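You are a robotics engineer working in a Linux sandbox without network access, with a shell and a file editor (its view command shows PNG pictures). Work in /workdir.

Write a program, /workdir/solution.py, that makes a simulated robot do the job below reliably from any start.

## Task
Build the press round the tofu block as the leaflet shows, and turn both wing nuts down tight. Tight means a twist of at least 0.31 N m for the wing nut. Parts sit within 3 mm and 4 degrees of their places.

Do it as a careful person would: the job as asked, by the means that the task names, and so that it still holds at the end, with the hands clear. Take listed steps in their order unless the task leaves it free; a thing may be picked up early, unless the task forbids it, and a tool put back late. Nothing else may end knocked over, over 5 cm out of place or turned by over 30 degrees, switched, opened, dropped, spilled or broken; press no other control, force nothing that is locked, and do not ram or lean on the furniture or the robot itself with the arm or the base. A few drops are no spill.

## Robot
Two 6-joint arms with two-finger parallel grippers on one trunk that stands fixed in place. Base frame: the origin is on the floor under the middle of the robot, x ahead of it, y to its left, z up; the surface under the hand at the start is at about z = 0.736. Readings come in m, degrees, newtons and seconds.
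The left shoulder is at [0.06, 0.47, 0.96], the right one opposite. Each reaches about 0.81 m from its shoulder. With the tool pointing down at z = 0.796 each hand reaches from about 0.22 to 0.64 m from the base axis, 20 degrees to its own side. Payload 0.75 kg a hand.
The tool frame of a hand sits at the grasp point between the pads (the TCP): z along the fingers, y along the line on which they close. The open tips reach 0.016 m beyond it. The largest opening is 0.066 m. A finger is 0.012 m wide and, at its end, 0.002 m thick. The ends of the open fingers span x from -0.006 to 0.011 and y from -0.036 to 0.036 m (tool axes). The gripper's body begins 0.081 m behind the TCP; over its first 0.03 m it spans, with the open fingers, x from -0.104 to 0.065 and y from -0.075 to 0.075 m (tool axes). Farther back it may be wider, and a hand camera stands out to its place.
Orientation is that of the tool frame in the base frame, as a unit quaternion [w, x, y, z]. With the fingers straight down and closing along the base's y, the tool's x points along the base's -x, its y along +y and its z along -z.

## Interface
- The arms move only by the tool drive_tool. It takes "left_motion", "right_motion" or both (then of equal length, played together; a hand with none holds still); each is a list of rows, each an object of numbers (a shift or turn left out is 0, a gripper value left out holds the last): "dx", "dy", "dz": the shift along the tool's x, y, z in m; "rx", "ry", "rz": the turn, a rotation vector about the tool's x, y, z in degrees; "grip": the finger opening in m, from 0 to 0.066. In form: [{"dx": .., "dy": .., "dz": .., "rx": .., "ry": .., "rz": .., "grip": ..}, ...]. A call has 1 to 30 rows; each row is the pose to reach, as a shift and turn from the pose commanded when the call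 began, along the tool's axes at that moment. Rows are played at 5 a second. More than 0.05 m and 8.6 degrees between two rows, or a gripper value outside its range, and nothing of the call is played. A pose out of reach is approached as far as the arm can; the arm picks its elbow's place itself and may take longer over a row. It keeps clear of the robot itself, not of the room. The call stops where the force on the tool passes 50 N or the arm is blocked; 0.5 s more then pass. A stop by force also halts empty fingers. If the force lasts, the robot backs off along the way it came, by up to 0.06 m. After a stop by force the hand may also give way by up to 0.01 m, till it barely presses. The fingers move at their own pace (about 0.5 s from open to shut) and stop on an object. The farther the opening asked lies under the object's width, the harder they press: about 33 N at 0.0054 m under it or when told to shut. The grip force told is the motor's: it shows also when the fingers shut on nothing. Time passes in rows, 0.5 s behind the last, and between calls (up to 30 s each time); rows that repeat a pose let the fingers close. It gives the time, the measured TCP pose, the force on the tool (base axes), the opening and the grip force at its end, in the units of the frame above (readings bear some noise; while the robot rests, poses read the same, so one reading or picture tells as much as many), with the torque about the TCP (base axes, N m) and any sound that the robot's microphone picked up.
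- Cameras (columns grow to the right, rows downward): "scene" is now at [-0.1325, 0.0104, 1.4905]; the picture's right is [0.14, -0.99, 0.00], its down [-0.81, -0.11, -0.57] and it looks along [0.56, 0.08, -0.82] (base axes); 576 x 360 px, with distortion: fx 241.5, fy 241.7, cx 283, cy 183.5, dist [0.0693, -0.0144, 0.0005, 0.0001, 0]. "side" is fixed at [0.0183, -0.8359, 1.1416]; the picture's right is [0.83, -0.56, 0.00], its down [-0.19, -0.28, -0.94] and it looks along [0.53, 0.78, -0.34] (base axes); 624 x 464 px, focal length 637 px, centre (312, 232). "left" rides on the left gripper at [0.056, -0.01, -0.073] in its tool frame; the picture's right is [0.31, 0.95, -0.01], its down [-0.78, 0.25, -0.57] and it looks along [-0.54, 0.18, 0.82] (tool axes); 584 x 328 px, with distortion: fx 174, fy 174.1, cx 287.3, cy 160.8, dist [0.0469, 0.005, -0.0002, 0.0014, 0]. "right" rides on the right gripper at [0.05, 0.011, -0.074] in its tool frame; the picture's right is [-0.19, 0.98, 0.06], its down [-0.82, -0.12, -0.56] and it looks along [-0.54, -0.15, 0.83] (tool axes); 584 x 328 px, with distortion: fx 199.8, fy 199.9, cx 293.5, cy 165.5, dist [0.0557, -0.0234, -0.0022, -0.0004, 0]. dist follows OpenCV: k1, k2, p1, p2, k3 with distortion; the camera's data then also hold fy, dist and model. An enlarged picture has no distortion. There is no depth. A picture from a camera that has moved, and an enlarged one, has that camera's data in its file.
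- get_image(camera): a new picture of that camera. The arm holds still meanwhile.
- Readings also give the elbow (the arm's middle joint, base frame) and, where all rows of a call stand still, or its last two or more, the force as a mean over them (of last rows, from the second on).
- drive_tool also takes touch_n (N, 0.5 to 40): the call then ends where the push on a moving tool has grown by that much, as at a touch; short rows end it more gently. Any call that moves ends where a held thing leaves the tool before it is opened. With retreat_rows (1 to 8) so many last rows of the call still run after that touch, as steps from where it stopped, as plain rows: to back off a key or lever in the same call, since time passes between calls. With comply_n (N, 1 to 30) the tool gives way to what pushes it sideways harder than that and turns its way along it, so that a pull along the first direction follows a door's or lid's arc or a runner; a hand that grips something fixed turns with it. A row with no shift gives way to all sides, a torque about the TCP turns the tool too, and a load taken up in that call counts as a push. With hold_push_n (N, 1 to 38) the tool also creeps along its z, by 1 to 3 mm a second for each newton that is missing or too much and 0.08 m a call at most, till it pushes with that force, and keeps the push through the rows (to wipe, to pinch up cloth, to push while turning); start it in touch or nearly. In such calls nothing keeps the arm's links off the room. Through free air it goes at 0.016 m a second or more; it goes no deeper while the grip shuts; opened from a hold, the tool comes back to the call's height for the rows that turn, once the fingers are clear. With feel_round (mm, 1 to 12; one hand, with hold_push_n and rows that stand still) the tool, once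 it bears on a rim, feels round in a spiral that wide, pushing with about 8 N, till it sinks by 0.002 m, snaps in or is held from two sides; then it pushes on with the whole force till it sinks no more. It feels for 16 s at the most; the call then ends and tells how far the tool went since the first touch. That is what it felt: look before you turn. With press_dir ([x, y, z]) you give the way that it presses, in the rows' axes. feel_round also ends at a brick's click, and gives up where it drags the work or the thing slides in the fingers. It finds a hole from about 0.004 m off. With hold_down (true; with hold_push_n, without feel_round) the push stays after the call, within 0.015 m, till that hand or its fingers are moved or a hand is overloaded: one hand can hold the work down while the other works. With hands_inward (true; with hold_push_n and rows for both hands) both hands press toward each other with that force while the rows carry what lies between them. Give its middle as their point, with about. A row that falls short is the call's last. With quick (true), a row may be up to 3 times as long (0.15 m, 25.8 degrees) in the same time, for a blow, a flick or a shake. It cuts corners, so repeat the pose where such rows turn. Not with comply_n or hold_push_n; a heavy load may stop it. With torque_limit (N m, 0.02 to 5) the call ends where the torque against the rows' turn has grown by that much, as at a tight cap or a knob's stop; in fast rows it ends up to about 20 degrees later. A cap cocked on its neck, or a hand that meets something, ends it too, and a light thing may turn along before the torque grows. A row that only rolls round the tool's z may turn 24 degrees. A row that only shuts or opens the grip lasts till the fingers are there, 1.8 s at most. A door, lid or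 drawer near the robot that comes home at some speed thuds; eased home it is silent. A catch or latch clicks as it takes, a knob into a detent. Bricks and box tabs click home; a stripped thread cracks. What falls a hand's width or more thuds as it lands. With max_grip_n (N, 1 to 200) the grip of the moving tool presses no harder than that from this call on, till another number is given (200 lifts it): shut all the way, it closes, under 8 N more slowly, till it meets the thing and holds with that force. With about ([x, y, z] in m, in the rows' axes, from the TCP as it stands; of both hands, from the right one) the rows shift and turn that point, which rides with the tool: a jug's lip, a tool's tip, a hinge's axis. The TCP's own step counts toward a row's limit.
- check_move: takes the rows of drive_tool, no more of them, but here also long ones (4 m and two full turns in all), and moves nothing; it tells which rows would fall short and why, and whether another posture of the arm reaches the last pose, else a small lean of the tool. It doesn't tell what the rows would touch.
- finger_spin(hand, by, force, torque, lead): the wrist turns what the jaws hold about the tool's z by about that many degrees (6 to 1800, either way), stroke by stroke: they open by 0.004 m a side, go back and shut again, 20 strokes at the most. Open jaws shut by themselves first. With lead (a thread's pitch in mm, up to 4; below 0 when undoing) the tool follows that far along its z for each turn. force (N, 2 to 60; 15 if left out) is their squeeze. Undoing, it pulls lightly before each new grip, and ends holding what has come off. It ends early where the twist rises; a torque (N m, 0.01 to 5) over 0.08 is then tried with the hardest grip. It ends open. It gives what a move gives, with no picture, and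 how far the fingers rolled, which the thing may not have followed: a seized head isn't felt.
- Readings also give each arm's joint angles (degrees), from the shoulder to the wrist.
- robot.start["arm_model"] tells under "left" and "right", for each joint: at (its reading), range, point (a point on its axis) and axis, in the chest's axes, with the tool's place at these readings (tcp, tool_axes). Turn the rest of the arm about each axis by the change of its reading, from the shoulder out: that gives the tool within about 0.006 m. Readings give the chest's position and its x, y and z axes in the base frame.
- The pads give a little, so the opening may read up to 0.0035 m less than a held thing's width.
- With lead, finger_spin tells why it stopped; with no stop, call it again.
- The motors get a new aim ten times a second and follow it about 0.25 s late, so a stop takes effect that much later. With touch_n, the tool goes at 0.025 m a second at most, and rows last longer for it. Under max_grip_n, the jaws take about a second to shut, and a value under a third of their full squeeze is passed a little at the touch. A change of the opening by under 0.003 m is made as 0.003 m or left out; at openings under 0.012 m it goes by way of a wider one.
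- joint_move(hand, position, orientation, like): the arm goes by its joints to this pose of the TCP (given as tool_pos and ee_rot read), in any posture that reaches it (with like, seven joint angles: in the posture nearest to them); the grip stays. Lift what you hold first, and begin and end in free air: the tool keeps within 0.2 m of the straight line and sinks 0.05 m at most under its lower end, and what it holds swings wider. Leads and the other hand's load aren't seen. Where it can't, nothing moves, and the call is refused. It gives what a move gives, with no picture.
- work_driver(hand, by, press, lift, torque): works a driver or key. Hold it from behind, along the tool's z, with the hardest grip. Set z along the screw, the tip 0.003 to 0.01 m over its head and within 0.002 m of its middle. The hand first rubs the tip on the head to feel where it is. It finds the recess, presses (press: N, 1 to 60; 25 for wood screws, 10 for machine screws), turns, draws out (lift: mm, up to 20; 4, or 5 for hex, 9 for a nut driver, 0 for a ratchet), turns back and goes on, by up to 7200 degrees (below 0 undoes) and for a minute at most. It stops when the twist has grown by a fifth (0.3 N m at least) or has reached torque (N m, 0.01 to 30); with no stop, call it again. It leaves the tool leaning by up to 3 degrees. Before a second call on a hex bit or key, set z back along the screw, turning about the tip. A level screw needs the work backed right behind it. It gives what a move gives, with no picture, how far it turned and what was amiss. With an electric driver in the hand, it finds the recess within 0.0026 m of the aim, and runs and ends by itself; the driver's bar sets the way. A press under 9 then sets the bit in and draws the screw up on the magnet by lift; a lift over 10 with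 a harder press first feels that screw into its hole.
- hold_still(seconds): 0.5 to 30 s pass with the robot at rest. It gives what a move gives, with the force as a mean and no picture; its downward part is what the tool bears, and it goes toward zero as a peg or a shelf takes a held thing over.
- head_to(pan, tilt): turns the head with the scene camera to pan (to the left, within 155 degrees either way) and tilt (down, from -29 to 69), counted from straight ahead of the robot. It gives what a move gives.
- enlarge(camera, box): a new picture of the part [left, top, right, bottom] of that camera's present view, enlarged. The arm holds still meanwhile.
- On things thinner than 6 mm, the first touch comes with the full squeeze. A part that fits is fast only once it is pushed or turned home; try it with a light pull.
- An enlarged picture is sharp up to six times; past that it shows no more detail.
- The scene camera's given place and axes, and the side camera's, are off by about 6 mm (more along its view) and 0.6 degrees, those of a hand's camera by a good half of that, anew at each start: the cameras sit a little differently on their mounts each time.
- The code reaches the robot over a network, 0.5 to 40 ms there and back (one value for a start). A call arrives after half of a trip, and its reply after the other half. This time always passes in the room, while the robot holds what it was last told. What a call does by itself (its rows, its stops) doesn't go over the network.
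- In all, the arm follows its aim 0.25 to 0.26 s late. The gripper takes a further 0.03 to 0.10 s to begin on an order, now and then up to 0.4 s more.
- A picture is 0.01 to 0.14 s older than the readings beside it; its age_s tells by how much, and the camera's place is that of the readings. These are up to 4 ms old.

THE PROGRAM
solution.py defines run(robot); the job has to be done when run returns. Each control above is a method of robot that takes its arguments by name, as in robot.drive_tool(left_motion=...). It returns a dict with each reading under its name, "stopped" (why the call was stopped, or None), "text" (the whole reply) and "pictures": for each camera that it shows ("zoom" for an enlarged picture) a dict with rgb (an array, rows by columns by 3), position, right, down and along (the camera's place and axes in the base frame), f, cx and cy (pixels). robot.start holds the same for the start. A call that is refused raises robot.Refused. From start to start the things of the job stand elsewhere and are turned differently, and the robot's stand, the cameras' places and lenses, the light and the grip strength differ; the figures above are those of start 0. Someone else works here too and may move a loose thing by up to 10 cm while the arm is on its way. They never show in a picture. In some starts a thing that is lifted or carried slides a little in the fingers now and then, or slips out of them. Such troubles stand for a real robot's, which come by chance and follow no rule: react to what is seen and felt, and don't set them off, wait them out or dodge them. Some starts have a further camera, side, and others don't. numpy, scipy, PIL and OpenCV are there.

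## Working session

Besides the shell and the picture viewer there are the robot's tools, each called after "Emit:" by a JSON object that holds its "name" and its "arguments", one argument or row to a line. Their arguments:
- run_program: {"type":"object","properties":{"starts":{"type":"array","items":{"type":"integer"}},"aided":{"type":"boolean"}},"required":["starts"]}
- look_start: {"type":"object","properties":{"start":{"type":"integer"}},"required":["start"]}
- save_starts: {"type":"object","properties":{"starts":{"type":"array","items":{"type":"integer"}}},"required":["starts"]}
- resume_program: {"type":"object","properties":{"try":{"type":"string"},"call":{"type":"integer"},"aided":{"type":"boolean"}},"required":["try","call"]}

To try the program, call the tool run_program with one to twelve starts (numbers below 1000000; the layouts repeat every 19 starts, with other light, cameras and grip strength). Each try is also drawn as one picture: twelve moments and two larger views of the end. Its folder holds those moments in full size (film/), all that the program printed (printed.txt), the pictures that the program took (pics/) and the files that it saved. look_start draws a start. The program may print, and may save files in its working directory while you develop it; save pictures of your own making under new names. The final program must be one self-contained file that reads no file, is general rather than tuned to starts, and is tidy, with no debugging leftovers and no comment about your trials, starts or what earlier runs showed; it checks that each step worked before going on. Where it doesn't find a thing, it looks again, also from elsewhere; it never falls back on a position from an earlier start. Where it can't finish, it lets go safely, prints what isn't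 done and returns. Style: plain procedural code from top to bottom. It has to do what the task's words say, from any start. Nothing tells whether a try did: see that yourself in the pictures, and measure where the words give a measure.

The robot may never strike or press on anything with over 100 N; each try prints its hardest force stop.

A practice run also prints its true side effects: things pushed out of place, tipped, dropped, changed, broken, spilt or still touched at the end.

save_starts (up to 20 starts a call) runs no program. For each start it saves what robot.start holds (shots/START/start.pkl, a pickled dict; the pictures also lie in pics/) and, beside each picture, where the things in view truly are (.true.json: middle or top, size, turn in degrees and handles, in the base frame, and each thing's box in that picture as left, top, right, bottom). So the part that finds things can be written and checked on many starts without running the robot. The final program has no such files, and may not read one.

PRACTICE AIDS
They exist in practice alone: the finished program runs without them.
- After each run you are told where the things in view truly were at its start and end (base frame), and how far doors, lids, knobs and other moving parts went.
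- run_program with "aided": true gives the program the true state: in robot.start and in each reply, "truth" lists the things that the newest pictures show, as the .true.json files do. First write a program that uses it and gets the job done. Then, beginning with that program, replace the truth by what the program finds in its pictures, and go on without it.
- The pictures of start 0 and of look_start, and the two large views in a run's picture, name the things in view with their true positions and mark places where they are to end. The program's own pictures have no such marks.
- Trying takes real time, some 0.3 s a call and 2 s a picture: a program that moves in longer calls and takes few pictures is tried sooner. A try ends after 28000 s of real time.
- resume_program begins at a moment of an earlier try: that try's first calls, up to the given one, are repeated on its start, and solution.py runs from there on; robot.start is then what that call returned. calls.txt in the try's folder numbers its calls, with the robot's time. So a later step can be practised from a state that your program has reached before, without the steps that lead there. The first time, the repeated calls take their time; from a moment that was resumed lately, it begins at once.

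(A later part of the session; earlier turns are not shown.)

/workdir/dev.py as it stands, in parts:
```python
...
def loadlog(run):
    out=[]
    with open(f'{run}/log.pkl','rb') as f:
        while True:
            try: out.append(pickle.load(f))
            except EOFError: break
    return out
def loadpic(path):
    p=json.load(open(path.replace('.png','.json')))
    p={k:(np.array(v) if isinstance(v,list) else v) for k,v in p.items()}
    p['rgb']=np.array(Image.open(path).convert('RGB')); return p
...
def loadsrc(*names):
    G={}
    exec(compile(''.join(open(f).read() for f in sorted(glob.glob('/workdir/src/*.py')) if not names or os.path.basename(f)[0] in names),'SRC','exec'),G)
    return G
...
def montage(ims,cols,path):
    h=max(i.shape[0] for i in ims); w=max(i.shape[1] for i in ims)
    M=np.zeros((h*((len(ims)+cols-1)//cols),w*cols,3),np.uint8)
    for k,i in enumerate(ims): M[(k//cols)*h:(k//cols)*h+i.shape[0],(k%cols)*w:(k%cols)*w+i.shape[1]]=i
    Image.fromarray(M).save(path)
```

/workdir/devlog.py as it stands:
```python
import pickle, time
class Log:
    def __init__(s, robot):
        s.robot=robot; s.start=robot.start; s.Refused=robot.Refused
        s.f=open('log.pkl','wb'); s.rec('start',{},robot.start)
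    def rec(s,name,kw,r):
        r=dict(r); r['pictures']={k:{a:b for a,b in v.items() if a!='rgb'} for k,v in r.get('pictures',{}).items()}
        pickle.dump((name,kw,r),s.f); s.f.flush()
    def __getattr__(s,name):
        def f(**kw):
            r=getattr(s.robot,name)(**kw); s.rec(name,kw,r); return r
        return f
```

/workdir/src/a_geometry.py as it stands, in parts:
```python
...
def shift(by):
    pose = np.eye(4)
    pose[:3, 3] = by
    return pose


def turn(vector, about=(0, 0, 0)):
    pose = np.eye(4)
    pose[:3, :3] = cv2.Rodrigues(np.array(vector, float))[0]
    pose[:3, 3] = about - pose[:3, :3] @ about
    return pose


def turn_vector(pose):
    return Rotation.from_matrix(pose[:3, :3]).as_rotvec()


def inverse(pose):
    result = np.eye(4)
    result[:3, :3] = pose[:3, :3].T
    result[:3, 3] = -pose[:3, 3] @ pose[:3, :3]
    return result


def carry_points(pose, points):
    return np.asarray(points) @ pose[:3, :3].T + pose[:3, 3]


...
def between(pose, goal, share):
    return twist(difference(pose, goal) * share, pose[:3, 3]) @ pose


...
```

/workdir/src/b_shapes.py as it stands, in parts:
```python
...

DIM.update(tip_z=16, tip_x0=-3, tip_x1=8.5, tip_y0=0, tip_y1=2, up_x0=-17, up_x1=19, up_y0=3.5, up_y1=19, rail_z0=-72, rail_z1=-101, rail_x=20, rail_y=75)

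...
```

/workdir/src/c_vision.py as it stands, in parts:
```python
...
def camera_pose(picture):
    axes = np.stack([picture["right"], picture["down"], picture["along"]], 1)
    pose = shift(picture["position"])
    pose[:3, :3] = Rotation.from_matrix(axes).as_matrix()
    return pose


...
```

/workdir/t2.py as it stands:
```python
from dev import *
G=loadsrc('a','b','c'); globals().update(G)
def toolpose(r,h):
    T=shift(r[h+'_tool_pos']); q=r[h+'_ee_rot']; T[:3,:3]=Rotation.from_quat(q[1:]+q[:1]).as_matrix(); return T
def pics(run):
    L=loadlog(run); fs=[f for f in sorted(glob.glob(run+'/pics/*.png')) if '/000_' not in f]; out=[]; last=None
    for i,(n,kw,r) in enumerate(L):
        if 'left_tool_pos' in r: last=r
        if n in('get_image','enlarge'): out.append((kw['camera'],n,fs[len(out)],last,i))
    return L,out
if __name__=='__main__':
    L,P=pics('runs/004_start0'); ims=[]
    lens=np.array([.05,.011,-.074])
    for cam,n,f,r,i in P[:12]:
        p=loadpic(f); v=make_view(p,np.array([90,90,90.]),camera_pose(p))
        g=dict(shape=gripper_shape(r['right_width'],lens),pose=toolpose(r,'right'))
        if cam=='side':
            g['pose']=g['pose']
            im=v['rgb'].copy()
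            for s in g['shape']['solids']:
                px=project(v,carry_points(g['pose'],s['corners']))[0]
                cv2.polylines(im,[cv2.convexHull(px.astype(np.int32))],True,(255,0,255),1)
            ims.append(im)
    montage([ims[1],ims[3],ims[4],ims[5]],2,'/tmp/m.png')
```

View /tmp/m.png

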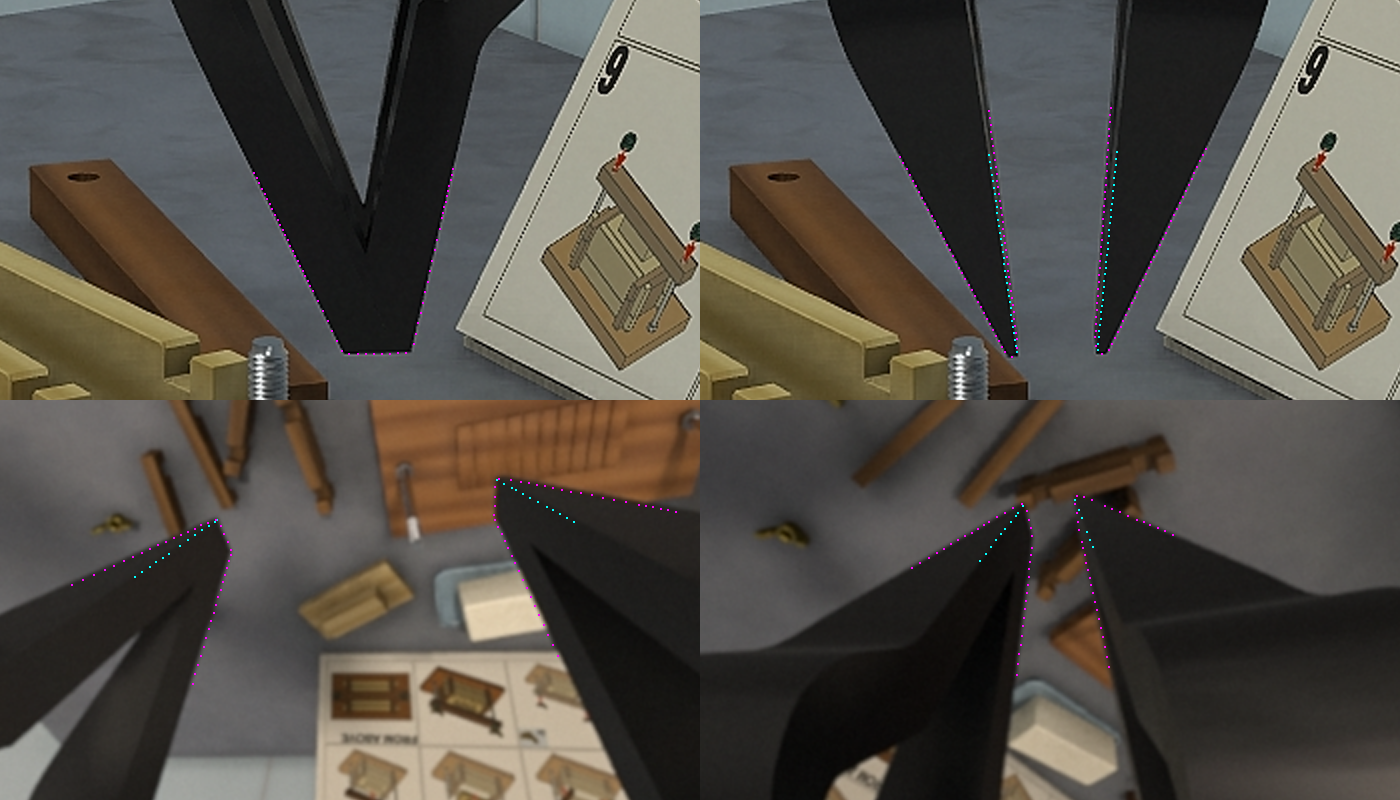

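```bash
cd /workdir; sed -i 's/tip_x0=-3, tip_x1=8.5, tip_y0=0, tip_y1=2, up_x0=-17, up_x1=19, up_y0=3.5, up_y1=19/tip_x0=-2.3, tip_x1=7.7, tip_y0=0, tip_y1=1.6, up_x0=-14.4, up_x1=14.2, up_y0=3.4, up_y1=16.6/; s/rail_z0=-72/rail_z0=-74/' src/b_shapes.py
cat > src/d_kinematics.py <<'E'
# ---------------------------------------------------------------- the arm's kinematics
# Joints, in radians and with the same sense on both sides: waist, shoulder, elbow, forearm roll, wrist, hand roll.

UPPER_ARM, UPPER_ARM_LEAN, FOREARM, HAND = 0.30594, 11.31 * DEG, 0.3, 0.2
LOWEST = np.array([-170, -95, 2, -170, -100, -172]) * DEG
HIGHEST = np.array([170, 68.5, 160, 170, 122, 172]) * DEG


def solve_joints(arm, poses):
    """The joints that give these tool poses, and by how much the wrist's reach is exceeded."""
    axes = poses[..., :3, :3]
    wrist = poses[..., :3, 3] - HAND * axes[..., 2] - arm["shoulder"]
    span = np.linalg.norm(wrist, axis=-1)
    waist = np.arctan2(wrist[..., 1], wrist[..., 0])
    bend = np.arccos(np.clip((span ** 2 - UPPER_ARM ** 2 - FOREARM ** 2) / (2 * UPPER_ARM * FOREARM), -1, 1))
    upper = np.arccos(wrist[..., 2] / span) - np.arctan2(FOREARM * np.sin(bend), UPPER_ARM + FOREARM * np.cos(bend))
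    forearm = Rotation.from_euler("ZY", np.stack([waist, upper + bend], -1)).as_matrix()
    rest = np.swapaxes(forearm, -1, -2) @ axes
    joints = [waist, upper - UPPER_ARM_LEAN, bend + UPPER_ARM_LEAN, np.arctan2(rest[..., 1, 2], rest[..., 0, 2]),
              np.arccos(np.clip(rest[..., 2, 2], -1, 1)), np.arctan2(rest[..., 2, 1], -rest[..., 2, 0])]
    return np.stack(joints, -1), span - UPPER_ARM - FOREARM


def arm_frames(arm, joints):
    """The tool's pose, and a point on each joint's axis with that axis."""
    links = (0 * Z, 0 * Z, UPPER_ARM * (np.sin(UPPER_ARM_LEAN) * X + np.cos(UPPER_ARM_LEAN) * Z), FOREARM * Z, 0 * Z, 0 * Z)
    pose = shift(arm["shoulder"])
    points, axes = [], []
    for link, axis, angle in zip(links, (Z, Y, Y, Z, Y, Z), joints):
        pose = pose @ shift(link) @ turn(axis * angle)
        points.append(pose[:3, 3])
        axes.append(pose[:3, :3] @ axis)
    return pose @ shift(HAND * Z), np.array(points), np.array(axes)


def joint_effects(arm, joints):
    """How the tool shifts and turns with each joint."""
    pose, points, axes = arm_frames(arm, joints)
    return np.c_[np.cross(axes, pose[:3, 3] - points), axes].T


E
cat > t6.py <<'E'
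from t2 import *
globals().update(loadsrc('a','b','c','d'))
np.set_printoptions(suppress=True,linewidth=200)
L=loadlog('runs/005_start0')
arm=dict(shoulder=np.array([.06,-.47,.96]))
for i,(n,kw,r) in enumerate(L):
    if n=='joint_move' and kw['hand']=='right':
        q=kw['orientation']; C=shift(kw['position']); C[:3,:3]=Rotation.from_quat(list(q[1:])+[q[0]]).as_matrix()
    elif n=='drive_tool':
        w=kw['right_motion'][-1]; C=C@shift([w.get(k,0) for k in('dx','dy','dz')])@turn([w.get(k,0)*DEG for k in('rx','ry','rz')])
    else: continue
    c=solve_joints(arm,C)[0]/DEG; q=solve_joints(arm,toolpose(r,'right'))[0]/DEG; qr=np.array(r['right_joint angles'])[[0,1,3,4,5,6]]
    if i<30 or 40<i<84 or 140<i<160: print(i,q.round(2),(q-qr).round(2)[1:3],(c-q).round(2))
ims=[]
for s in range(9):
    p=loadpic(f'shots/{s}/pics/000_scene.png'); T=json.load(open(f'shots/{s}/pics/000_scene.true.json'))['things']
    z=T[0]['foot_top_z'][0]
    xs,ys=np.meshgrid(np.arange(.95,.05,-.004),np.arange(.7,-.7,-.004),indexing='ij')
    P=np.stack([xs,ys,0*xs+z],-1).reshape(-1,3); C=inverse(camera_pose(p))
    px=cv2.projectPoints(carry_points(C,P),np.zeros(3),np.zeros(3),np.array([[p['f'],0,p['cx']],[0,p['fy'],p['cy']],[0,0,1]]),p['dist'].astype(float))[0].reshape(xs.shape+(2,)).astype(np.float32)
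    im=cv2.remap(p['rgb'],px,None,cv2.INTER_CUBIC)
    for x in (.2,.3,.8): im[int((.95-x)/.004),::4]=(255,255,0)
    ims.append(im)
montage(ims,3,'/tmp/m.png')
E
python3 t6.py | sed 's/  */ /g'
```

```text
2 [-18.19 -19.33 112.55 0.06 87.58 -62.86] [-0.13 0.15] [-0.24 -0.77 -0.09 -0.06 0.06 -0.57]
10 [45.77 53.55 30.91 0.02 97.16 45.31] [ 0.15 -0.39] [-0.06 -0.88 -0.44 -0.02 -0.3 0.39]
12 [ 45.77 53.52 31.03 0.02 96.94 -44.07] [-0.38 0.53] [-0.06 -0.84 -0.56 -0.02 -0.09 -0.22]
14 [ 45.77 53.77 31.53 -0.1 96.54 135.27] [-0.13 0.03] [-0.06 -1.09 -1.06 0.1 0.32 0.44]
16 [20.51 33.55 78.86 0. 69.55 20.85] [-0.25 0.26] [-0.23 -1.81 -0.4 -0. 0.26 -0.57]
18 [ 20.48 33.51 78.93 -0.03 69.56 -69.35] [-0.19 0.13] [-0.19 -1.77 -0.47 0.03 0.24 -0.37]
20 [ 17.14 57.54 32.7 0.07 91.1 -72.69] [-0.06 -0. ] [-0.26 0.03 -2.14 -0.07 0.77 -0.42]
22 [ 25.03 17.53 104.5 -0.17 59.93 -19.96] [-0.17 0.1 ] [ 0.25 -1.69 0.15 0.17 -0.42 0.23]
24 [ 23.89 26.66 101.97 -0.17 52.66 -66. ] [-0.04 0.07] [-0.34 -0.29 -0.98 0.17 -0.04 -0.44]
26 [ 6.49 27.31 96.38 -0.12 57.55 -82.96] [-0.09 0.08] [-0.01 -0.4 -0.98 0.12 0.14 -0.56]
28 [31.27 34.2 52.81 -0.05 94.23 76.3 ] [-0.1 0.11] [ 0.26 -0.26 -1.45 0.05 0.47 0.24]
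42 [31.8 34.37 52.46 -0.04 94.41 76.83] [-0.13 0.06] [-0.48 -0.3 -1.33 0.04 0.39 -0.51]
44 [31.53 34.48 52.19 -0.05 94.57 76.56] [-0.12 0.09] [-0.43 -0.27 -1.3 0.05 0.33 -0.45]
46 [31.31 34.76 51.76 -0.05 94.72 76.33] [-0.14 0.06] [-0.42 -0.41 -1.12 0.05 0.29 -0.44]
48 [31.31 34.82 51.67 -0.05 94.74 76.33] [-0.08 -0.03] [-0.2 -0.62 -0.78 0.05 0.16 -0.23]
50 [31.3 34.71 51.86 -0.01 94.41 76.32] [-0.09 0.16] [ 0.02 -0.64 -0.73 0.01 0.39 -0. ]
52 [31.29 34.7 51.89 -0.01 94.4 76.31] [-0.1 0.09] [ 0.25 -0.77 -0.52 0.01 0.3 0.22]
54 [31.35 34.74 51.76 -0.05 94.74 76.53] [-0.16 0.16] [ 0.23 -0.23 -1.38 0.05 0.38 0.06]
56 [31.34 35.48 50.6 -0.03 95.31 76.36] [-0.02 -0. ] [ 0.3 -0.4 -1.23 0.03 0.23 0.28]
58 [31.35 36.09 49.49 0.04 95.73 76.38] [-0.11 0.19] [ 0.34 -0.41 -1.16 -0.04 0.26 0.31]
60 [31.38 36.05 49.6 0.02 95.49 76.41] [-0.15 0.2 ] [ 0.26 -0.97 -0.23 -0.02 0.06 0.23]
62 [31.36 36.06 50.87 -0.04 94.89 76.43] [-0.14 0.17] [ 0.23 -1.56 -0.49 0.04 0.23 0.16]
64 [31.37 36.14 50.9 0.01 95.09 76.44] [-0.06 0. ] [ 0.17 -2.21 0.47 -0.01 -0.39 0.1 ]
66 [31.33 35.76 51.97 0.03 94.56 76.41] [-0.04 -0.03] [ 0.15 -2.39 0.36 -0.03 -0.26 0.08]
68 [31.34 35.2 53.07 0.03 94.02 76.41] [-0.1 0.17] [ 0.09 -2.37 0.2 -0.03 -0.12 0.02]
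70 [31.34 34.3 54.3 0.03 93.69 76.41] [-0. 0.] [ 0.04 -2.01 -0.11 -0.03 -0.17 -0.03]
72 [31.36 34.28 53.99 0.03 94.02 76.43] [-0.12 -0.01] [ 0.07 -1.45 -0.72 -0.03 -0.12 -0. ]
74 [31.39 34.23 53.52 -0.11 94.16 76.46] [-0.17 0.22] [ 0.09 -0.85 -1.19 0.11 0.14 0.02]
76 [31.37 34.24 52.55 -0.03 94.61 76.4 ] [-0.16 0.25] [ 0.16 -0.31 -1.18 0.03 0.09 0.14]
78 [31.35 34.34 52.43 0.01 94.37 76.38] [-0.06 0.13] [ 0.19 -0.45 -0.6 -0.01 -0.09 0.16]
80 [31.37 34.44 52.44 -0.04 93.94 76.39] [-0.06 -0.06] [ 0.17 -0.6 -0.16 0.04 -0.07 0.14]
82 [31.34 34.4 53.2 0.01 93.54 76.37] [-0.1 0. ] [ 0.19 -0.59 -0.47 -0.01 -0.08 0.16]
142 [33.01 34.76 53.84 -4.44 92.79 77.92] [-0.14 0.24] [ 0.23 -1.82 -0.65 0.03 0.15 0.06]
144 [32.97 34.94 53.56 -3.01 93.05 77.92] [ 0.04 -0.04] [-0.3 -1.68 -0.97 0.08 0.46 -0.45]
146 [32.46 34.86 53.15 -1.7 94.01 77.4 ] [-0.14 0.15] [-0.36 -1.27 -1.17 0.24 0.09 -0.41]
148 [31.79 34.81 53.01 -0.03 93.99 76.72] [-0.19 0.31] [-0.26 -0.87 -1.64 0.03 0.71 -0.18]
150 [31.84 34.81 52.89 -0.24 94.23 77.73] [-0.19 0.19] [-0.31 -0.88 -1.53 0.24 0.47 0.31]
152 [31.8 34.89 52.55 -0.19 94.66 79.18] [-0.11 0.15] [-0.27 -0.96 -1.18 0.19 0.04 0.35]
154 [31.8 34.97 52.33 0.15 94.73 80.37] [-0.03 -0.07] [-0.26 -1.04 -0.97 -0.15 -0.03 0.66]
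156 [31.77 34.88 52.55 0.05 94.13 80.08] [-0.12 0.05] [-0.23 -0.95 -1.18 -0.05 0.57 -0.54]
158 [31.77 34.88 52.57 0.03 94.11 78.55] [-0.12 0.07] [-0.24 -0.95 -1.2 -0.03 0.6 -0.51]
```

View /tmp/m.png

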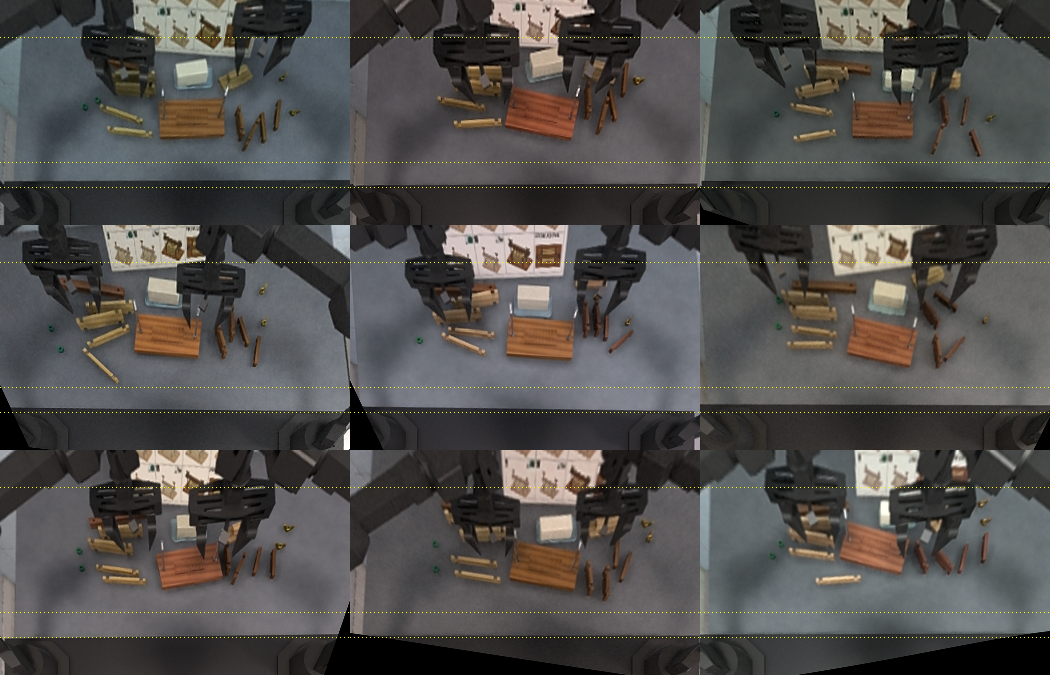

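```bash
cd /workdir; sed -i 's/0.30594, 11.31 \* DEG/0.30585, 11.22 * DEG/' src/d_kinematics.py
cat > /tmp/s.py <<'E'
def toolpose(r,h):
    T=shift(r[h+'_tool_pos']); q=r[h+'_ee_rot']; T[:3,:3]=Rotation.from_quat(q[1:]+q[:1]).as_matrix(); return T
def down(p,yaw,tilt=0,bearing=0):
    return shift(p)@turn(np.array([np.sin(bearing),-np.cos(bearing),0])*tilt*DEG)@turn(Z*yaw*DEG)@turn(Y*np.pi)
def box(p,P,zoom):
    d=np.array(P)-p['position']; z=d@p['along']
    u=p['cx']+p['f']*(d@p['right'])/z; v=p['cy']+p['f']*(d@p['down'])/z
    h,w=p['rgb'].shape[:2]
    u=np.clip(u,w/zoom/2,w-w/zoom/2); v=np.clip(v,h/zoom/2,h-h/zoom/2)
    return [int(u-w/zoom/2),int(v-h/zoom/2),int(u+w/zoom/2),int(v+h/zoom/2)]
def run(robot):
    robot=Log(robot)
    def jm(h,T):
        q=Rotation.from_matrix(T[:3,:3]).as_quat()
        return robot.joint_move(hand=h,position=list(T[:3,3]),orientation=[q[3],q[0],q[1],q[2]])
    def row(C,T):
        d=inverse(C)@T; return dict(zip(('dx','dy','dz','rx','ry','rz'),np.r_[d[:3,3],turn_vector(d)/DEG].tolist()))
    jm('left',down([.25,.6,1.05],-45)); jm('right',down([.25,-.6,1.05],45))
    robot.head_to(pan=0,tilt=48)
    sc=robot.get_image(camera='scene')['pictures']['scene']
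    for P,z in (([.52,0,.75],1.8),([.52,.33,.75],3),([.52,0,.75],3),([.52,-.33,.75],3)):
        robot.enlarge(camera='scene',box=box(sc,P,z*241/sc['f']))
    rng=np.random.default_rng(1)
    for h,sg in(('right',-1),('left',1)):
        arm=dict(shoulder=np.array([.06,sg*.47,.96]))
        n=0
        while n<22:
            p=np.array([rng.uniform(.36,.66),sg*rng.uniform(-.05,.35),rng.uniform(.93,.98)])
            b=np.arctan2(p[1]-sg*.47,p[0]-.06)
            T=down(p,rng.uniform(-150,150),rng.uniform(0,30),b+rng.uniform(-1,1))
            q,over=solve_joints(arm,T)
            if over>-.012 or abs(q[5])>2.6: continue
            try: jm(h,T)
            except robot.Refused as e: print('refused',over); continue
            robot.get_image(camera=h); n+=1
        if h=='right':
            C=down([.32,-.05,.93],0); jm(h,C)
            T=down([.32,-.05,.82],0); robot.drive_tool(right_motion=[row(C,between(C,T,k/4)) for k in range(1,5)]); C=T
            c=solve_joints(arm,C)[0]
            for j,d in enumerate((.15,.4,.4,.2,.2,.3)):
                for s in [1]*6+[-1]*12+[1]*10:
                    c[j]+=s*d*DEG; T=arm_frames(arm,c)[0]
                    robot.drive_tool(right_motion=[row(C,between(C,T,.5)),row(C,T)]); C=T
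            for x in (.32,.40,.45,.47,.48,.485,.488):
                T=down([x,-.05-(x-.32)*0,.82],0); T=turn(-Z*.6,arm['shoulder'])@T; T[2,3]=.83
                r=robot.drive_tool(right_motion=[row(C,between(C,T,k/12)) for k in range(1,13)]); C=T
                print(x,solve_joints(arm,T)[1].round(4),(solve_joints(arm,T)[0]/DEG).round(1),r['right_joint angles'],r['stopped'])
        jm(h,down([.25,sg*.6,1.05],-sg*45))
E
cat src/[a-d]*.py devlog.py /tmp/s.py > solution.py
```

```text
(no output)
```

Emit:
{"name": "run_program", "arguments": {
  "starts": [3,1],
  "aided": true
}}

```text
start 3: the program ran to its end; ended at 285 s after 275 calls; force stops 0; side effects: none; picture: runs/007_start3/film.png
truly, at the start (base frame, m): press base middle [0.497, 0.027, 0.818], turned -94.0 degrees; tofu block middle [0.661, 0.044, 0.772], turned -98.0 degrees; narrow side board middle [0.38, 0.29, 0.758], turned -133.0 degrees; narrow side board middle [0.496, 0.261, 0.758], turned -65.0 degrees; wide end board middle [0.472, -0.18, 0.768], turned 16.0 degrees; wide end board middle [0.542, -0.22, 0.768], turned 3.0 degrees; wide side board middle [0.551, 0.288, 0.768], turned -78.0 degrees; wide side board middle [0.598, 0.251, 0.768], turned -86.0 degrees; narrow end board middle [0.521, -0.27, 0.758], turned 18.0 degrees; narrow end board middle [0.445, -0.324, 0.758], turned -7.0 degrees; pressing plate middle [0.708, -0.195, 0.765], turned -100.0 degrees; cross bar middle [0.687, 0.328, 0.757], turned -98.0 degrees; press collar middle [0.531, 0.491, 0.753], turned -78.0 degrees; press collar middle [0.447, 0.453, 0.753], turned -108.0 degrees; wing nut middle [0.562, -0.353, 0.758], turned -30.0 degrees; wing nut middle [0.69, -0.345,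 0.758], turned -39.0 degrees
truly, at the end (base frame, m): press base middle [0.497, 0.027, 0.818], turned -94.0 degrees; tofu block middle [0.661, 0.044, 0.772], turned -98.0 degrees; narrow side board middle [0.38, 0.29, 0.758], turned -133.0 degrees; narrow side board middle [0.496, 0.261, 0.758], turned -65.0 degrees; wide end board middle [0.472, -0.18, 0.768], turned 16.0 degrees; wide end board middle [0.542, -0.22, 0.768], turned 3.0 degrees; wide side board middle [0.551, 0.288, 0.768], turned -78.0 degrees; wide side board middle [0.598, 0.251, 0.768], turned -86.0 degrees; narrow end board middle [0.521, -0.27, 0.758], turned 18.0 degrees; narrow end board middle [0.445, -0.324, 0.758], turned -7.0 degrees; pressing plate middle [0.708, -0.195, 0.765], turned -100.0 degrees; cross bar middle [0.687, 0.328, 0.757], turned -98.0 degrees; press collar middle [0.531, 0.491, 0.753], turned -78.0 degrees; press collar middle [0.447, 0.453, 0.753], turned -108.0 degrees; wing nut middle [0.562, -0.353, 0.758], turned -30.0 degrees; wing nut middle [0.69, -0.345, 0.758], turned -39.0 degrees
0.32 -0.107 [23.9 36.5 80.4 -0.  63.1 58.2] [23.8, 36.9, 0.0, 81.0, 0.1, 63.3, 58.2] None
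0.4 -0.061 [16.6 45.7 63.1 -0.  71.2 51. ] [17.0, 46.1, 0.0, 63.9, 0.2, 71.5, 51.2] None
0.45 -0.0284 [12.7 54.4 46.5 -0.  79.2 47.1] [13.0, 54.7, 0.0, 47.7, 0.3, 79.1, 47.3] None
0.47 -0.0147 [11.3 59.4 36.6 -0.  84.  45.7] [11.7, 60.1, 0.0, 37.1, 0.3, 84.3, 45.9] None
0.48 -0.0078 [10.6 63.  29.6 -0.  87.4 45. ] [11.0, 64.1, 0.0, 29.1, 0.1, 88.4, 45.3] None
0.485 -0.0042 [10.3 65.4 24.8 -0.  89.8 44.7] [10.8, 67.1, 0.0, 23.2, 0.1, 91.3, 45.0] None
0.488 -0.0021 [10.1 67.4 20.8 -0.  91.8 44.5] [10.5, 68.3, 0.0, 20.9, 0.1, 92.5, 44.7] None

start 1: the program ran to its end; ended at 275 s after 275 calls; force stops 0; side effects: none; picture: runs/007_start1/film.png
truly, at the start (base frame, m): press base middle [0.482, -0.063, 0.823], turned -101.0 degrees; tofu block middle [0.67, -0.082, 0.774], turned 102.0 degrees; narrow side board middle [0.451, 0.187, 0.759], turned -87.0 degrees; narrow side board middle [0.527, 0.252, 0.759], turned -100.0 degrees; wide end board middle [0.526, -0.24, 0.77], turned 2.0 degrees; wide end board middle [0.466, -0.296, 0.77], turned -13.0 degrees; wide side board middle [0.583, 0.189, 0.77], turned -97.0 degrees; wide side board middle [0.638, 0.149, 0.77], turned -90.0 degrees; narrow end board middle [0.516, -0.34, 0.759], turned 10.0 degrees; narrow end board middle [0.614, -0.387, 0.759], turned -6.0 degrees; pressing plate middle [0.646, -0.292, 0.766], turned -105.0 degrees; cross bar middle [0.721, 0.155, 0.758], turned -95.0 degrees; press collar middle [0.642, 0.281, 0.753], turned -95.0 degrees; press collar middle [0.728, 0.327, 0.753], turned -49.0 degrees; wing nut middle [0.702, -0.362, 0.759], turned -64.0 degrees; wing nut middle [0.614, -0.439, 0.759], turned -96.0 degrees
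truly, at the end (base frame, m): press base middle [0.472, -0.142, 0.823], turned -62.0 degrees; tofu block middle [0.67, -0.082, 0.774], turned 102.0 degrees; narrow side board middle [0.451, 0.187, 0.759], turned -87.0 degrees; narrow side board middle [0.527, 0.252, 0.759], turned -100.0 degrees; wide end board middle [0.537, -0.264, 0.77], turned 28.0 degrees; wide end board middle [0.466, -0.298, 0.77], turned -14.0 degrees; wide side board middle [0.583, 0.189, 0.77], turned -97.0 degrees; wide side board middle [0.638, 0.149, 0.77], turned -90.0 degrees; narrow end board middle [0.516, -0.34, 0.759], turned 10.0 degrees; narrow end board middle [0.614, -0.387, 0.759], turned -6.0 degrees; pressing plate middle [0.646, -0.292, 0.766], turned -105.0 degrees; cross bar middle [0.721, 0.155, 0.758], turned -95.0 degrees; press collar middle [0.642, 0.281, 0.753], turned -95.0 degrees; press collar middle [0.728, 0.327, 0.753], turned -49.0 degrees; wing nut middle [0.702, -0.362, 0.759], turned -64.0 degrees; wing nut middle [0.614, -0.439, 0.759], turned -96.0 degrees
0.32 -0.107 [23.9 36.5 80.4 -0.  63.1 58.2] [24.8, 36.7, 0.0, 81.4, 0.2, 63.3, 58.2] None
0.4 -0.061 [16.6 45.7 63.1 -0.  71.2 51. ] [17.2, 46.3, 0.0, 63.8, 0.0, 71.5, 51.6] None
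0.45 -0.0284 [12.7 54.4 46.5 -0.  79.2 47.1] [13.1, 54.8, 0.0, 47.6, 0.0, 79.3, 47.5] None
0.47 -0.0147 [11.3 59.4 36.6 -0.  84.  45.7] [11.8, 60.0, 0.0, 37.3, 0.0, 84.4, 46.0] None
0.48 -0.0078 [10.6 63.  29.6 -0.  87.4 45. ] [11.0, 63.7, 0.0, 30.2, 0.0, 87.9, 45.3] None
0.485 -0.0042 [10.3 65.4 24.8 -0.  89.8 44.7] [10.7, 66.0, 0.0, 25.4, 0.0, 90.2, 45.0] None
0.488 -0.0021 [10.1 67.4 20.8 -0.  91.8 44.5] [10.5, 70.2, 0.0, 16.7, 0.0, 94.7, 44.7] None
```

```bash
cd /workdir; cat > t7.py <<'E'
from t2 import *
globals().update(loadsrc('a','b','c','d'))
arm=dict(shoulder=np.array([.06,-.47,.96]))
for run in sorted(glob.glob('runs/00[78]*')):
  L=loadlog(run); D=[]
  for i,(n,kw,r) in enumerate(L):
    if n=='joint_move' and kw['hand']=='right':
        q=kw['orientation']; C=shift(kw['position']); C[:3,:3]=Rotation.from_quat(list(q[1:])+[q[0]]).as_matrix()
    elif n=='drive_tool':
        w=kw['right_motion'][-1]; C=C@shift([w.get(k,0) for k in('dx','dy','dz')])@turn([w.get(k,0)*DEG for k in('rx','ry','rz')])
        D.append((solve_joints(arm,C)[0]/DEG,np.array(r['right_joint angles'])[[0,1,3,4,5,6]],solve_joints(arm,toolpose(r,'right'))[0]/DEG))
  D=np.array(D); print(run,(D[:169,2]-D[:169,1]).mean(0).round(2),(D[:169,2]-D[:169,1]).std(0).round(2))
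  for j in range(6):
    s=D[28*j:28*j+29]; print(j,'q',' '.join('%.0f'%x for x in (s[:,1,j]-s[0,1,j])*10),'| lead',' '.join('%.0f'%x for x in (s[:,0,j]-s[:,1,j])*10),'| others',np.ptp(s[:,1],axis=0).round(1))
E
python3 t7.py
```

```text
runs/007_start1 [ 0.   -0.01 -0.01 -0.04  0.01  0.06] [0.03 0.04 0.07 0.06 0.08 0.07]
0 q 0 0 1 2 3 5 6 6 6 6 6 6 4 2 1 -1 -1 -4 -4 -5 -5 -5 -5 -4 -3 0 2 2 4 | lead 0 2 2 3 3 3 3 2 0 -1 -3 -4 -4 -3 -4 -3 -5 -3 -5 -2 -1 1 2 3 3 2 1 3 2 | others [1.1 0.2 0.8 0.2 0.8 0.5]
1 q 0 5 7 8 11 18 18 19 19 19 19 17 14 10 7 -1 -4 -8 -13 -13 -13 -13 -11 -8 -3 0 2 7 10 | lead -7 -8 -6 -3 -2 -5 -1 -6 -10 -14 -18 -20 -21 -21 -22 -18 -19 -19 -18 -14 -10 -6 -4 -3 -4 -3 -1 -2 -1 | others [0.  3.2 0.1 0.2 0.9 0.5]
2 q 0 0 4 9 11 16 18 17 15 12 12 5 3 -5 -10 -12 -16 -17 -24 -24 -22 -18 -15 -13 -6 -4 1 9 12 | lead -5 -1 -1 -2 -0 -1 1 -2 -4 -5 -9 -6 -8 -4 -3 -5 -5 -8 -5 -1 1 1 2 4 1 3 2 -2 -1 | others [0.2 0.6 4.2 0.3 1.1 0.3]
3 q 0 0 5 5 5 5 12 12 10 9 4 4 1 0 0 -3 -9 -9 -9 -9 -9 -9 -4 -4 -1 2 3 3 6 | lead -0 2 -1 1 3 5 -0 -2 -2 -3 -0 -2 -1 -2 -4 -3 1 -1 -3 -1 1 3 -0 2 1 -0 1 3 2 | others [0.  0.  0.1 2.1 0.7 0.3]
4 q 0 10 10 7 7 12 16 16 16 13 8 10 7 3 3 -1 -1 -5 -5 -5 -5 -5 -4 3 2 2 2 9 12 | lead -0 -8 -6 -1 1 -2 -4 -6 -8 -7 -4 -8 -7 -5 -7 -5 -7 -5 -7 -5 -3 -1 -0 -5 -2 -0 2 -3 -4 | others [0.  0.  0.1 0.2 2.1 0. ]
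5 q 0 0 3 3 4 10 11 11 12 9 7 7 5 -4 -7 -7 -9 -14 -14 -14 -14 -9 -9 -7 -2 1 1 2 8 | lead -1 2 2 5 7 4 6 3 -1 -1 -2 -5 -6 0 0 -3 -4 -2 -5 -2 1 -1 2 3 1 1 4 6 3 | others [0.  0.  0.  0.3 0.7 2.6]
runs/007_start3 [ 0.03 -0.04 -0.01 -0.04  0.    0.05] [0.04 0.04 0.07 0.05 0.08 0.07]
0 q 0 0 1 1 3 5 6 6 6 6 6 6 5 3 1 0 -1 -2 -4 -4 -4 -4 -4 -4 -3 -2 0 1 3 | lead 1 3 3 5 4 4 4 3 1 -0 -2 -3 -4 -3 -3 -3 -4 -4 -4 -2 -1 1 2 4 4 5 4 5 4 | others [1.  0.6 0.1 0.1 0.6 0.4]
1 q 0 0 6 8 12 15 20 20 20 20 20 17 13 7 2 0 -4 -7 -13 -13 -13 -13 -13 -10 -6 1 2 6 10 | lead -8 -4 -6 -4 -4 -3 -4 -8 -12 -16 -20 -21 -21 -19 -18 -20 -20 -21 -19 -15 -11 -7 -3 -2 -2 -5 -2 -2 -2 | others [0.2 3.3 0.3 0.3 0.8 0.2]
2 q 0 1 3 5 13 13 16 16 13 11 5 4 -3 -6 -11 -13 -18 -20 -25 -25 -25 -18 -15 -14 -7 -2 -1 5 7 | lead -6 -3 -1 1 -3 1 2 -2 -3 -5 -3 -6 -3 -4 -3 -5 -4 -6 -5 -1 3 -0 1 4 1 -0 3 1 3 | others [0.1 0.5 4.1 0.3 1.  0.2]
3 q 0 -1 4 4 4 8 8 8 8 5 5 4 1 1 -3 -6 -6 -10 -12 -13 -10 -10 -6 -5 -2 -2 2 2 5 | lead -1 2 -1 1 3 1 3 1 -1 -0 -2 -3 -2 -4 -2 -1 -3 -1 -1 2 1 3 1 2 1 3 1 3 2 | others [0.  0.  0.5 2.1 0.7 0. ]
4 q 0 0 -2 4 4 11 11 11 12 8 8 4 4 1 1 -3 -8 -8 -12 -12 -12 -3 -2 -2 0 0 2 3 9 | lead -3 -1 3 -1 1 -4 -2 -4 -7 -5 -7 -5 -7 -6 -8 -6 -3 -5 -3 -1 1 -6 -5 -3 -3 -1 -1 -0 -4 | others [0.  0.  0.2 0.4 2.4 0.2]
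5 q 0 0 1 1 7 11 11 11 11 8 8 3 3 -2 -3 -7 -13 -13 -18 -18 -18 -15 -12 -12 -6 0 0 3 6 | lead -2 1 3 6 3 2 5 2 -1 -1 -4 -2 -5 -3 -5 -4 -1 -4 -2 1 4 4 4 7 4 1 4 4 4 | others [0.  0.  0.4 0.2 0.6 2.9]
```

```bash
cd /workdir; cat >> t7.py <<'E'
  print()
  for j in (4,5,2): print('J',j,' '.join('%.0f'%x for x in (D[:112,1,j]-D[:112,0,j])*10))
E
python3 t7.py | grep "^J"
```

```text
J 4 3 1 0 0 1 -3 -3 -2 -2 -2 -2 1 0 -1 0 -3 -3 -3 -4 -5 -5 2 2 2 0 0 1 3 -1 2 0 -2 -2 1 -4 1 -3 2 1 1 2 3 4 -3 1 1 1 5 -2 -1 0 0 2 0 -3 -1 -4 1 3 -1 6 -2 2 2 2 2 2 5 2 5 7 6 7 2 7 1 2 1 4 5 1 2 2 0 1 0 2 2 3 4 4 5 2 1 1 1 4 3 3 0 0 0 1 3 2 1 4 7 7 4 4 4
J 5 -0 2 2 2 2 2 2 2 2 2 -1 1 1 1 -0 -0 -0 -0 -0 -0 -0 1 2 2 -0 1 4 4 4 3 2 2 1 -0 -1 -0 -1 -1 -0 1 1 1 -0 -0 -0 -0 -0 -0 -0 -1 1 1 -1 -1 -0 -1 -1 -1 -1 -1 -0 -1 -0 -0 1 1 1 1 -1 -2 -2 -2 -2 1 1 1 1 1 -1 -1 1 1 1 1 1 1 1 1 1 1 -1 -1 -1 -1 2 2 2 2 2 1 1 1 1 1 1 1 1 1 1 1 1 1
J 2 -2 -2 0 0 0 2 3 2 2 2 2 2 2 2 2 4 4 4 5 5 5 5 6 6 6 6 6 5 5 4 4 4 4 4 4 4 4 4 4 4 4 4 4 4 4 4 4 4 4 4 4 4 4 4 5 5 5 1 1 2 0 1 -1 2 4 5 9 6 8 4 3 5 5 8 5 1 -1 -1 -2 -4 -1 -3 -2 2 1 1 1 1 1 1 1 1 1 1 2 2 2 2 2 2 2 2 2 2 2 2 2 2 2 2 2 2
J 4 1 -1 -1 -1 -1 -1 -1 -2 -3 -3 -3 0 0 0 0 0 1 1 3 3 3 -3 -3 -3 -3 -3 -3 -2 -1 -2 -2 -2 -2 -3 -3 3 4 4 -1 2 2 2 -1 3 2 5 3 0 0 3 -1 -2 -3 1 0 -1 0 -1 -1 3 -3 0 4 6 4 5 4 4 6 6 6 6 7 3 5 3 4 2 2 4 1 0 2 0 2 2 2 2 2 2 3 4 4 0 0 7 7 7 7 7 7 7 6 6 3 3 6 6 2 2 6 6
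J 5 -4 -4 -2 -2 -1 -1 -1 -1 -2 -2 -2 -1 -1 -1 -1 -1 -1 -1 -1 -1 -1 -1 -0 -0 -0 -0 -0 -0 -0 -0 -0 -0 -1 -1 -1 -1 -0 -1 -1 -0 -0 -0 -0 -0 1 1 1 1 1 -0 -0 -1 -0 -1 -0 -0 -0 -0 -0 -0 -0 -0 -0 -1 -1 -0 -0 -0 -0 -0 -0 -0 -0 -0 -1 -1 -1 -1 -0 -0 1 1 1 1 1 1 1 1 1 1 1 1 1 1 1 1 1 1 1 1 1 1 1 1 1 1 1 1 1 1 1 1
J 2 4 5 5 5 5 5 5 5 5 5 5 5 5 5 5 5 5 5 5 4 4 5 5 5 5 5 5 5 5 5 5 5 5 5 5 4 4 3 3 3 3 3 3 3 3 3 3 3 3 3 4 6 6 6 6 6 6 3 1 -1 3 -1 -2 2 3 5 3 6 3 4 3 5 4 6 5 1 -3 0 -1 -4 -1 0 -3 -1 -3 -3 -1 -1 -1 0 0 0 0 2 2 1 1 1 1 0 0 0 0 0 0 0 0 0 1 1 1 1
```

```bash
cd /workdir; cat > t8.py <<'E'
from t2 import *
globals().update(loadsrc('a','b','c','d'))
L=loadlog('runs/007_start1')
print(' '.join(str(r['left_joint angles'][5]) for n,kw,r in L[50:110] if 'left_width' in r))
L=loadlog('runs/005_start0'); st=L[0][2]; M=inverse(toolpose(st,'right'))@camera_pose(st['pictures']['right'])
arm=dict(shoulder=np.array([.06,-.47,.96])); D=[]
for i,(n,kw,r) in enumerate(L):
    if n=='drive_tool': D.append((solve_joints(arm,camera_pose(L[i+1][2]['pictures']['right'])@inverse(M))[0]/DEG-np.array(r['right_joint angles'])[[0,1,3,4,5,6]]))
print(np.std(D,0).round(2))
E
python3 t8.py
python3 - <<'E'
s=open('/tmp/s.py').read()
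s=s[:s.index("    robot.head_to")]+'''
    h='right'; arm=dict(shoulder=np.array([.06,-.47,.96]))
    C=down([.30,-.05,.97],0); jm(h,C)
    T=down([.30,-.05,.84],0); robot.drive_tool(right_motion=[row(C,between(C,T,k/4)) for k in range(1,5)]); C=T
    J=lambda r: np.array(r['right_joint angles'])[[0,1,3,4,5,6]]
    print('hold',[float(J(robot.hold_still(seconds=.5))[4]) for k in range(12)])
    print('zero',[float(J(robot.drive_tool(right_motion=[{'dx':0}]))[4]) for k in range(12)])
    print('tiny',[float(J(robot.drive_tool(right_motion=[{'dx':1e-5*(-1)**k}]))[4]) for k in range(12)])
    print('small',[float(J(robot.drive_tool(right_motion=[{'dx':5e-4*(-1)**k}]))[4]) for k in range(12)])
    print('small+rest',[float(J(robot.drive_tool(right_motion=[{'dx':5e-4*(-1)**k}]*5))[4]) for k in range(12)])
    c=solve_joints(arm,C)[0]
    for name,rows,kw in (('fast',[1],{}),('slow',np.arange(1,9)/8,{}),('rest',[1,1,1,1],{}),('touch',[.5,1],dict(touch_n=30))):
        o=[]
        for k in range(14):
            c[0]+=(-1)**k*1*DEG; T=arm_frames(arm,c)[0]
            r=robot.drive_tool(right_motion=[row(C,between(C,T,a)) for a in rows],**kw); C=T
            o.append(float(J(r)[4]))
        print(name,o)
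'''
open('/tmp/s2.py','w').write(s)
E
cat src/[a-d]*.py devlog.py /tmp/s2.py > solution.py
```

```text
88.5 88.5 88.5 88.5 88.5 88.5 88.5 88.5 88.5 88.5 88.5 88.5 88.5 88.5 88.5 88.5 88.5 88.5 88.5 88.5 88.5 88.5 88.5 88.5 88.5 88.5 88.5 88.5 88.5 88.5 88.5 88.5 88.5 88.5 88.5 88.5 88.5 88.5 88.5 88.5 88.5 88.5 88.5 88.5 88.5 88.5 88.5 88.5 88.5 88.5 88.5 88.5 88.5 88.5 88.5 88.5 88.5 88.5
[0.03 0.05 0.07 0.03 0.05 0.03]
```

Emit:
{"name": "run_program", "arguments": {
  "starts": [3],
  "aided": true
}}

```text
start 3: the program ran to its end; ended at 140 s after 120 calls; force stops 0; side effects: none; picture: runs/008_start3/film.png
truly, at the start (base frame, m): press base middle [0.497, 0.027, 0.818], turned -94.0 degrees; tofu block middle [0.661, 0.044, 0.772], turned -98.0 degrees; narrow side board middle [0.38, 0.29, 0.758], turned -133.0 degrees; narrow side board middle [0.496, 0.261, 0.758], turned -65.0 degrees; wide end board middle [0.472, -0.18, 0.768], turned 16.0 degrees; wide end board middle [0.542, -0.22, 0.768], turned 3.0 degrees; wide side board middle [0.551, 0.288, 0.768], turned -78.0 degrees; wide side board middle [0.598, 0.251, 0.768], turned -86.0 degrees; narrow end board middle [0.521, -0.27, 0.758], turned 18.0 degrees; narrow end board middle [0.445, -0.324, 0.758], turned -7.0 degrees; pressing plate middle [0.708, -0.195, 0.765], turned -100.0 degrees; cross bar middle [0.687, 0.328, 0.757], turned -98.0 degrees; press collar middle [0.531, 0.491, 0.753], turned -78.0 degrees; press collar middle [0.447, 0.453, 0.753], turned -108.0 degrees; wing nut middle [0.562, -0.353, 0.758], turned -30.0 degrees; wing nut middle [0.69, -0.345, 0.758], turned -39.0 degrees
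truly, at the end (base frame, m): press base middle [0.497, 0.027, 0.818], turned -94.0 degrees; tofu block middle [0.661, 0.044, 0.772], turned -98.0 degrees; narrow side board middle [0.38, 0.29, 0.758], turned -133.0 degrees; narrow side board middle [0.496, 0.261, 0.758], turned -65.0 degrees; wide end board middle [0.472, -0.18, 0.768], turned 16.0 degrees; wide end board middle [0.542, -0.22, 0.768], turned 3.0 degrees; wide side board middle [0.551, 0.288, 0.768], turned -78.0 degrees; wide side board middle [0.598, 0.251, 0.768], turned -86.0 degrees; narrow end board middle [0.521, -0.27, 0.758], turned 18.0 degrees; narrow end board middle [0.445, -0.324, 0.758], turned -7.0 degrees; pressing plate middle [0.708, -0.195, 0.765], turned -100.0 degrees; cross bar middle [0.687, 0.328, 0.757], turned -98.0 degrees; press collar middle [0.531, 0.491, 0.753], turned -78.0 degrees; press collar middle [0.447, 0.453, 0.753], turned -108.0 degrees; wing nut middle [0.562, -0.353, 0.758], turned -30.0 degrees; wing nut middle [0.69, -0.345, 0.758], turned -39.0 degrees
hold [62.8, 62.8, 62.8, 62.8, 62.8, 62.8, 62.8, 62.8, 62.8, 62.8, 62.8, 62.8]
zero [62.8, 62.8, 62.8, 62.8, 62.8, 62.8, 62.8, 62.8, 62.8, 62.8, 62.8, 62.8]
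tiny [62.8, 62.8, 62.8, 62.8, 62.8, 62.8, 62.8, 62.8, 62.8, 62.8, 62.8, 62.8]
small [62.8, 62.8, 62.8, 62.8, 62.8, 62.8, 62.8, 62.8, 62.8, 62.8, 62.8, 62.8]
small+rest [62.8, 62.8, 62.8, 62.8, 62.8, 62.8, 62.8, 62.8, 62.8, 62.8, 62.8, 62.8]
fast [63.1, 62.8, 62.9, 63.2, 62.9, 62.8, 63.2, 63.2, 62.8, 62.9, 62.8, 62.8, 62.7, 62.7]
slow [62.5, 63.0, 63.1, 62.7, 62.6, 62.6, 62.9, 63.0, 62.8, 63.2, 62.8, 62.8, 63.1, 62.8]
rest [62.9, 63.0, 62.6, 62.6, 62.6, 62.6, 62.6, 62.6, 62.7, 62.7, 62.7, 62.7, 62.7, 62.7]
touch [62.8, 62.9, 63.1, 63.1, 62.8, 62.8, 62.8, 62.8, 62.8, 62.9, 63.0, 62.7, 62.8, 62.9]
```

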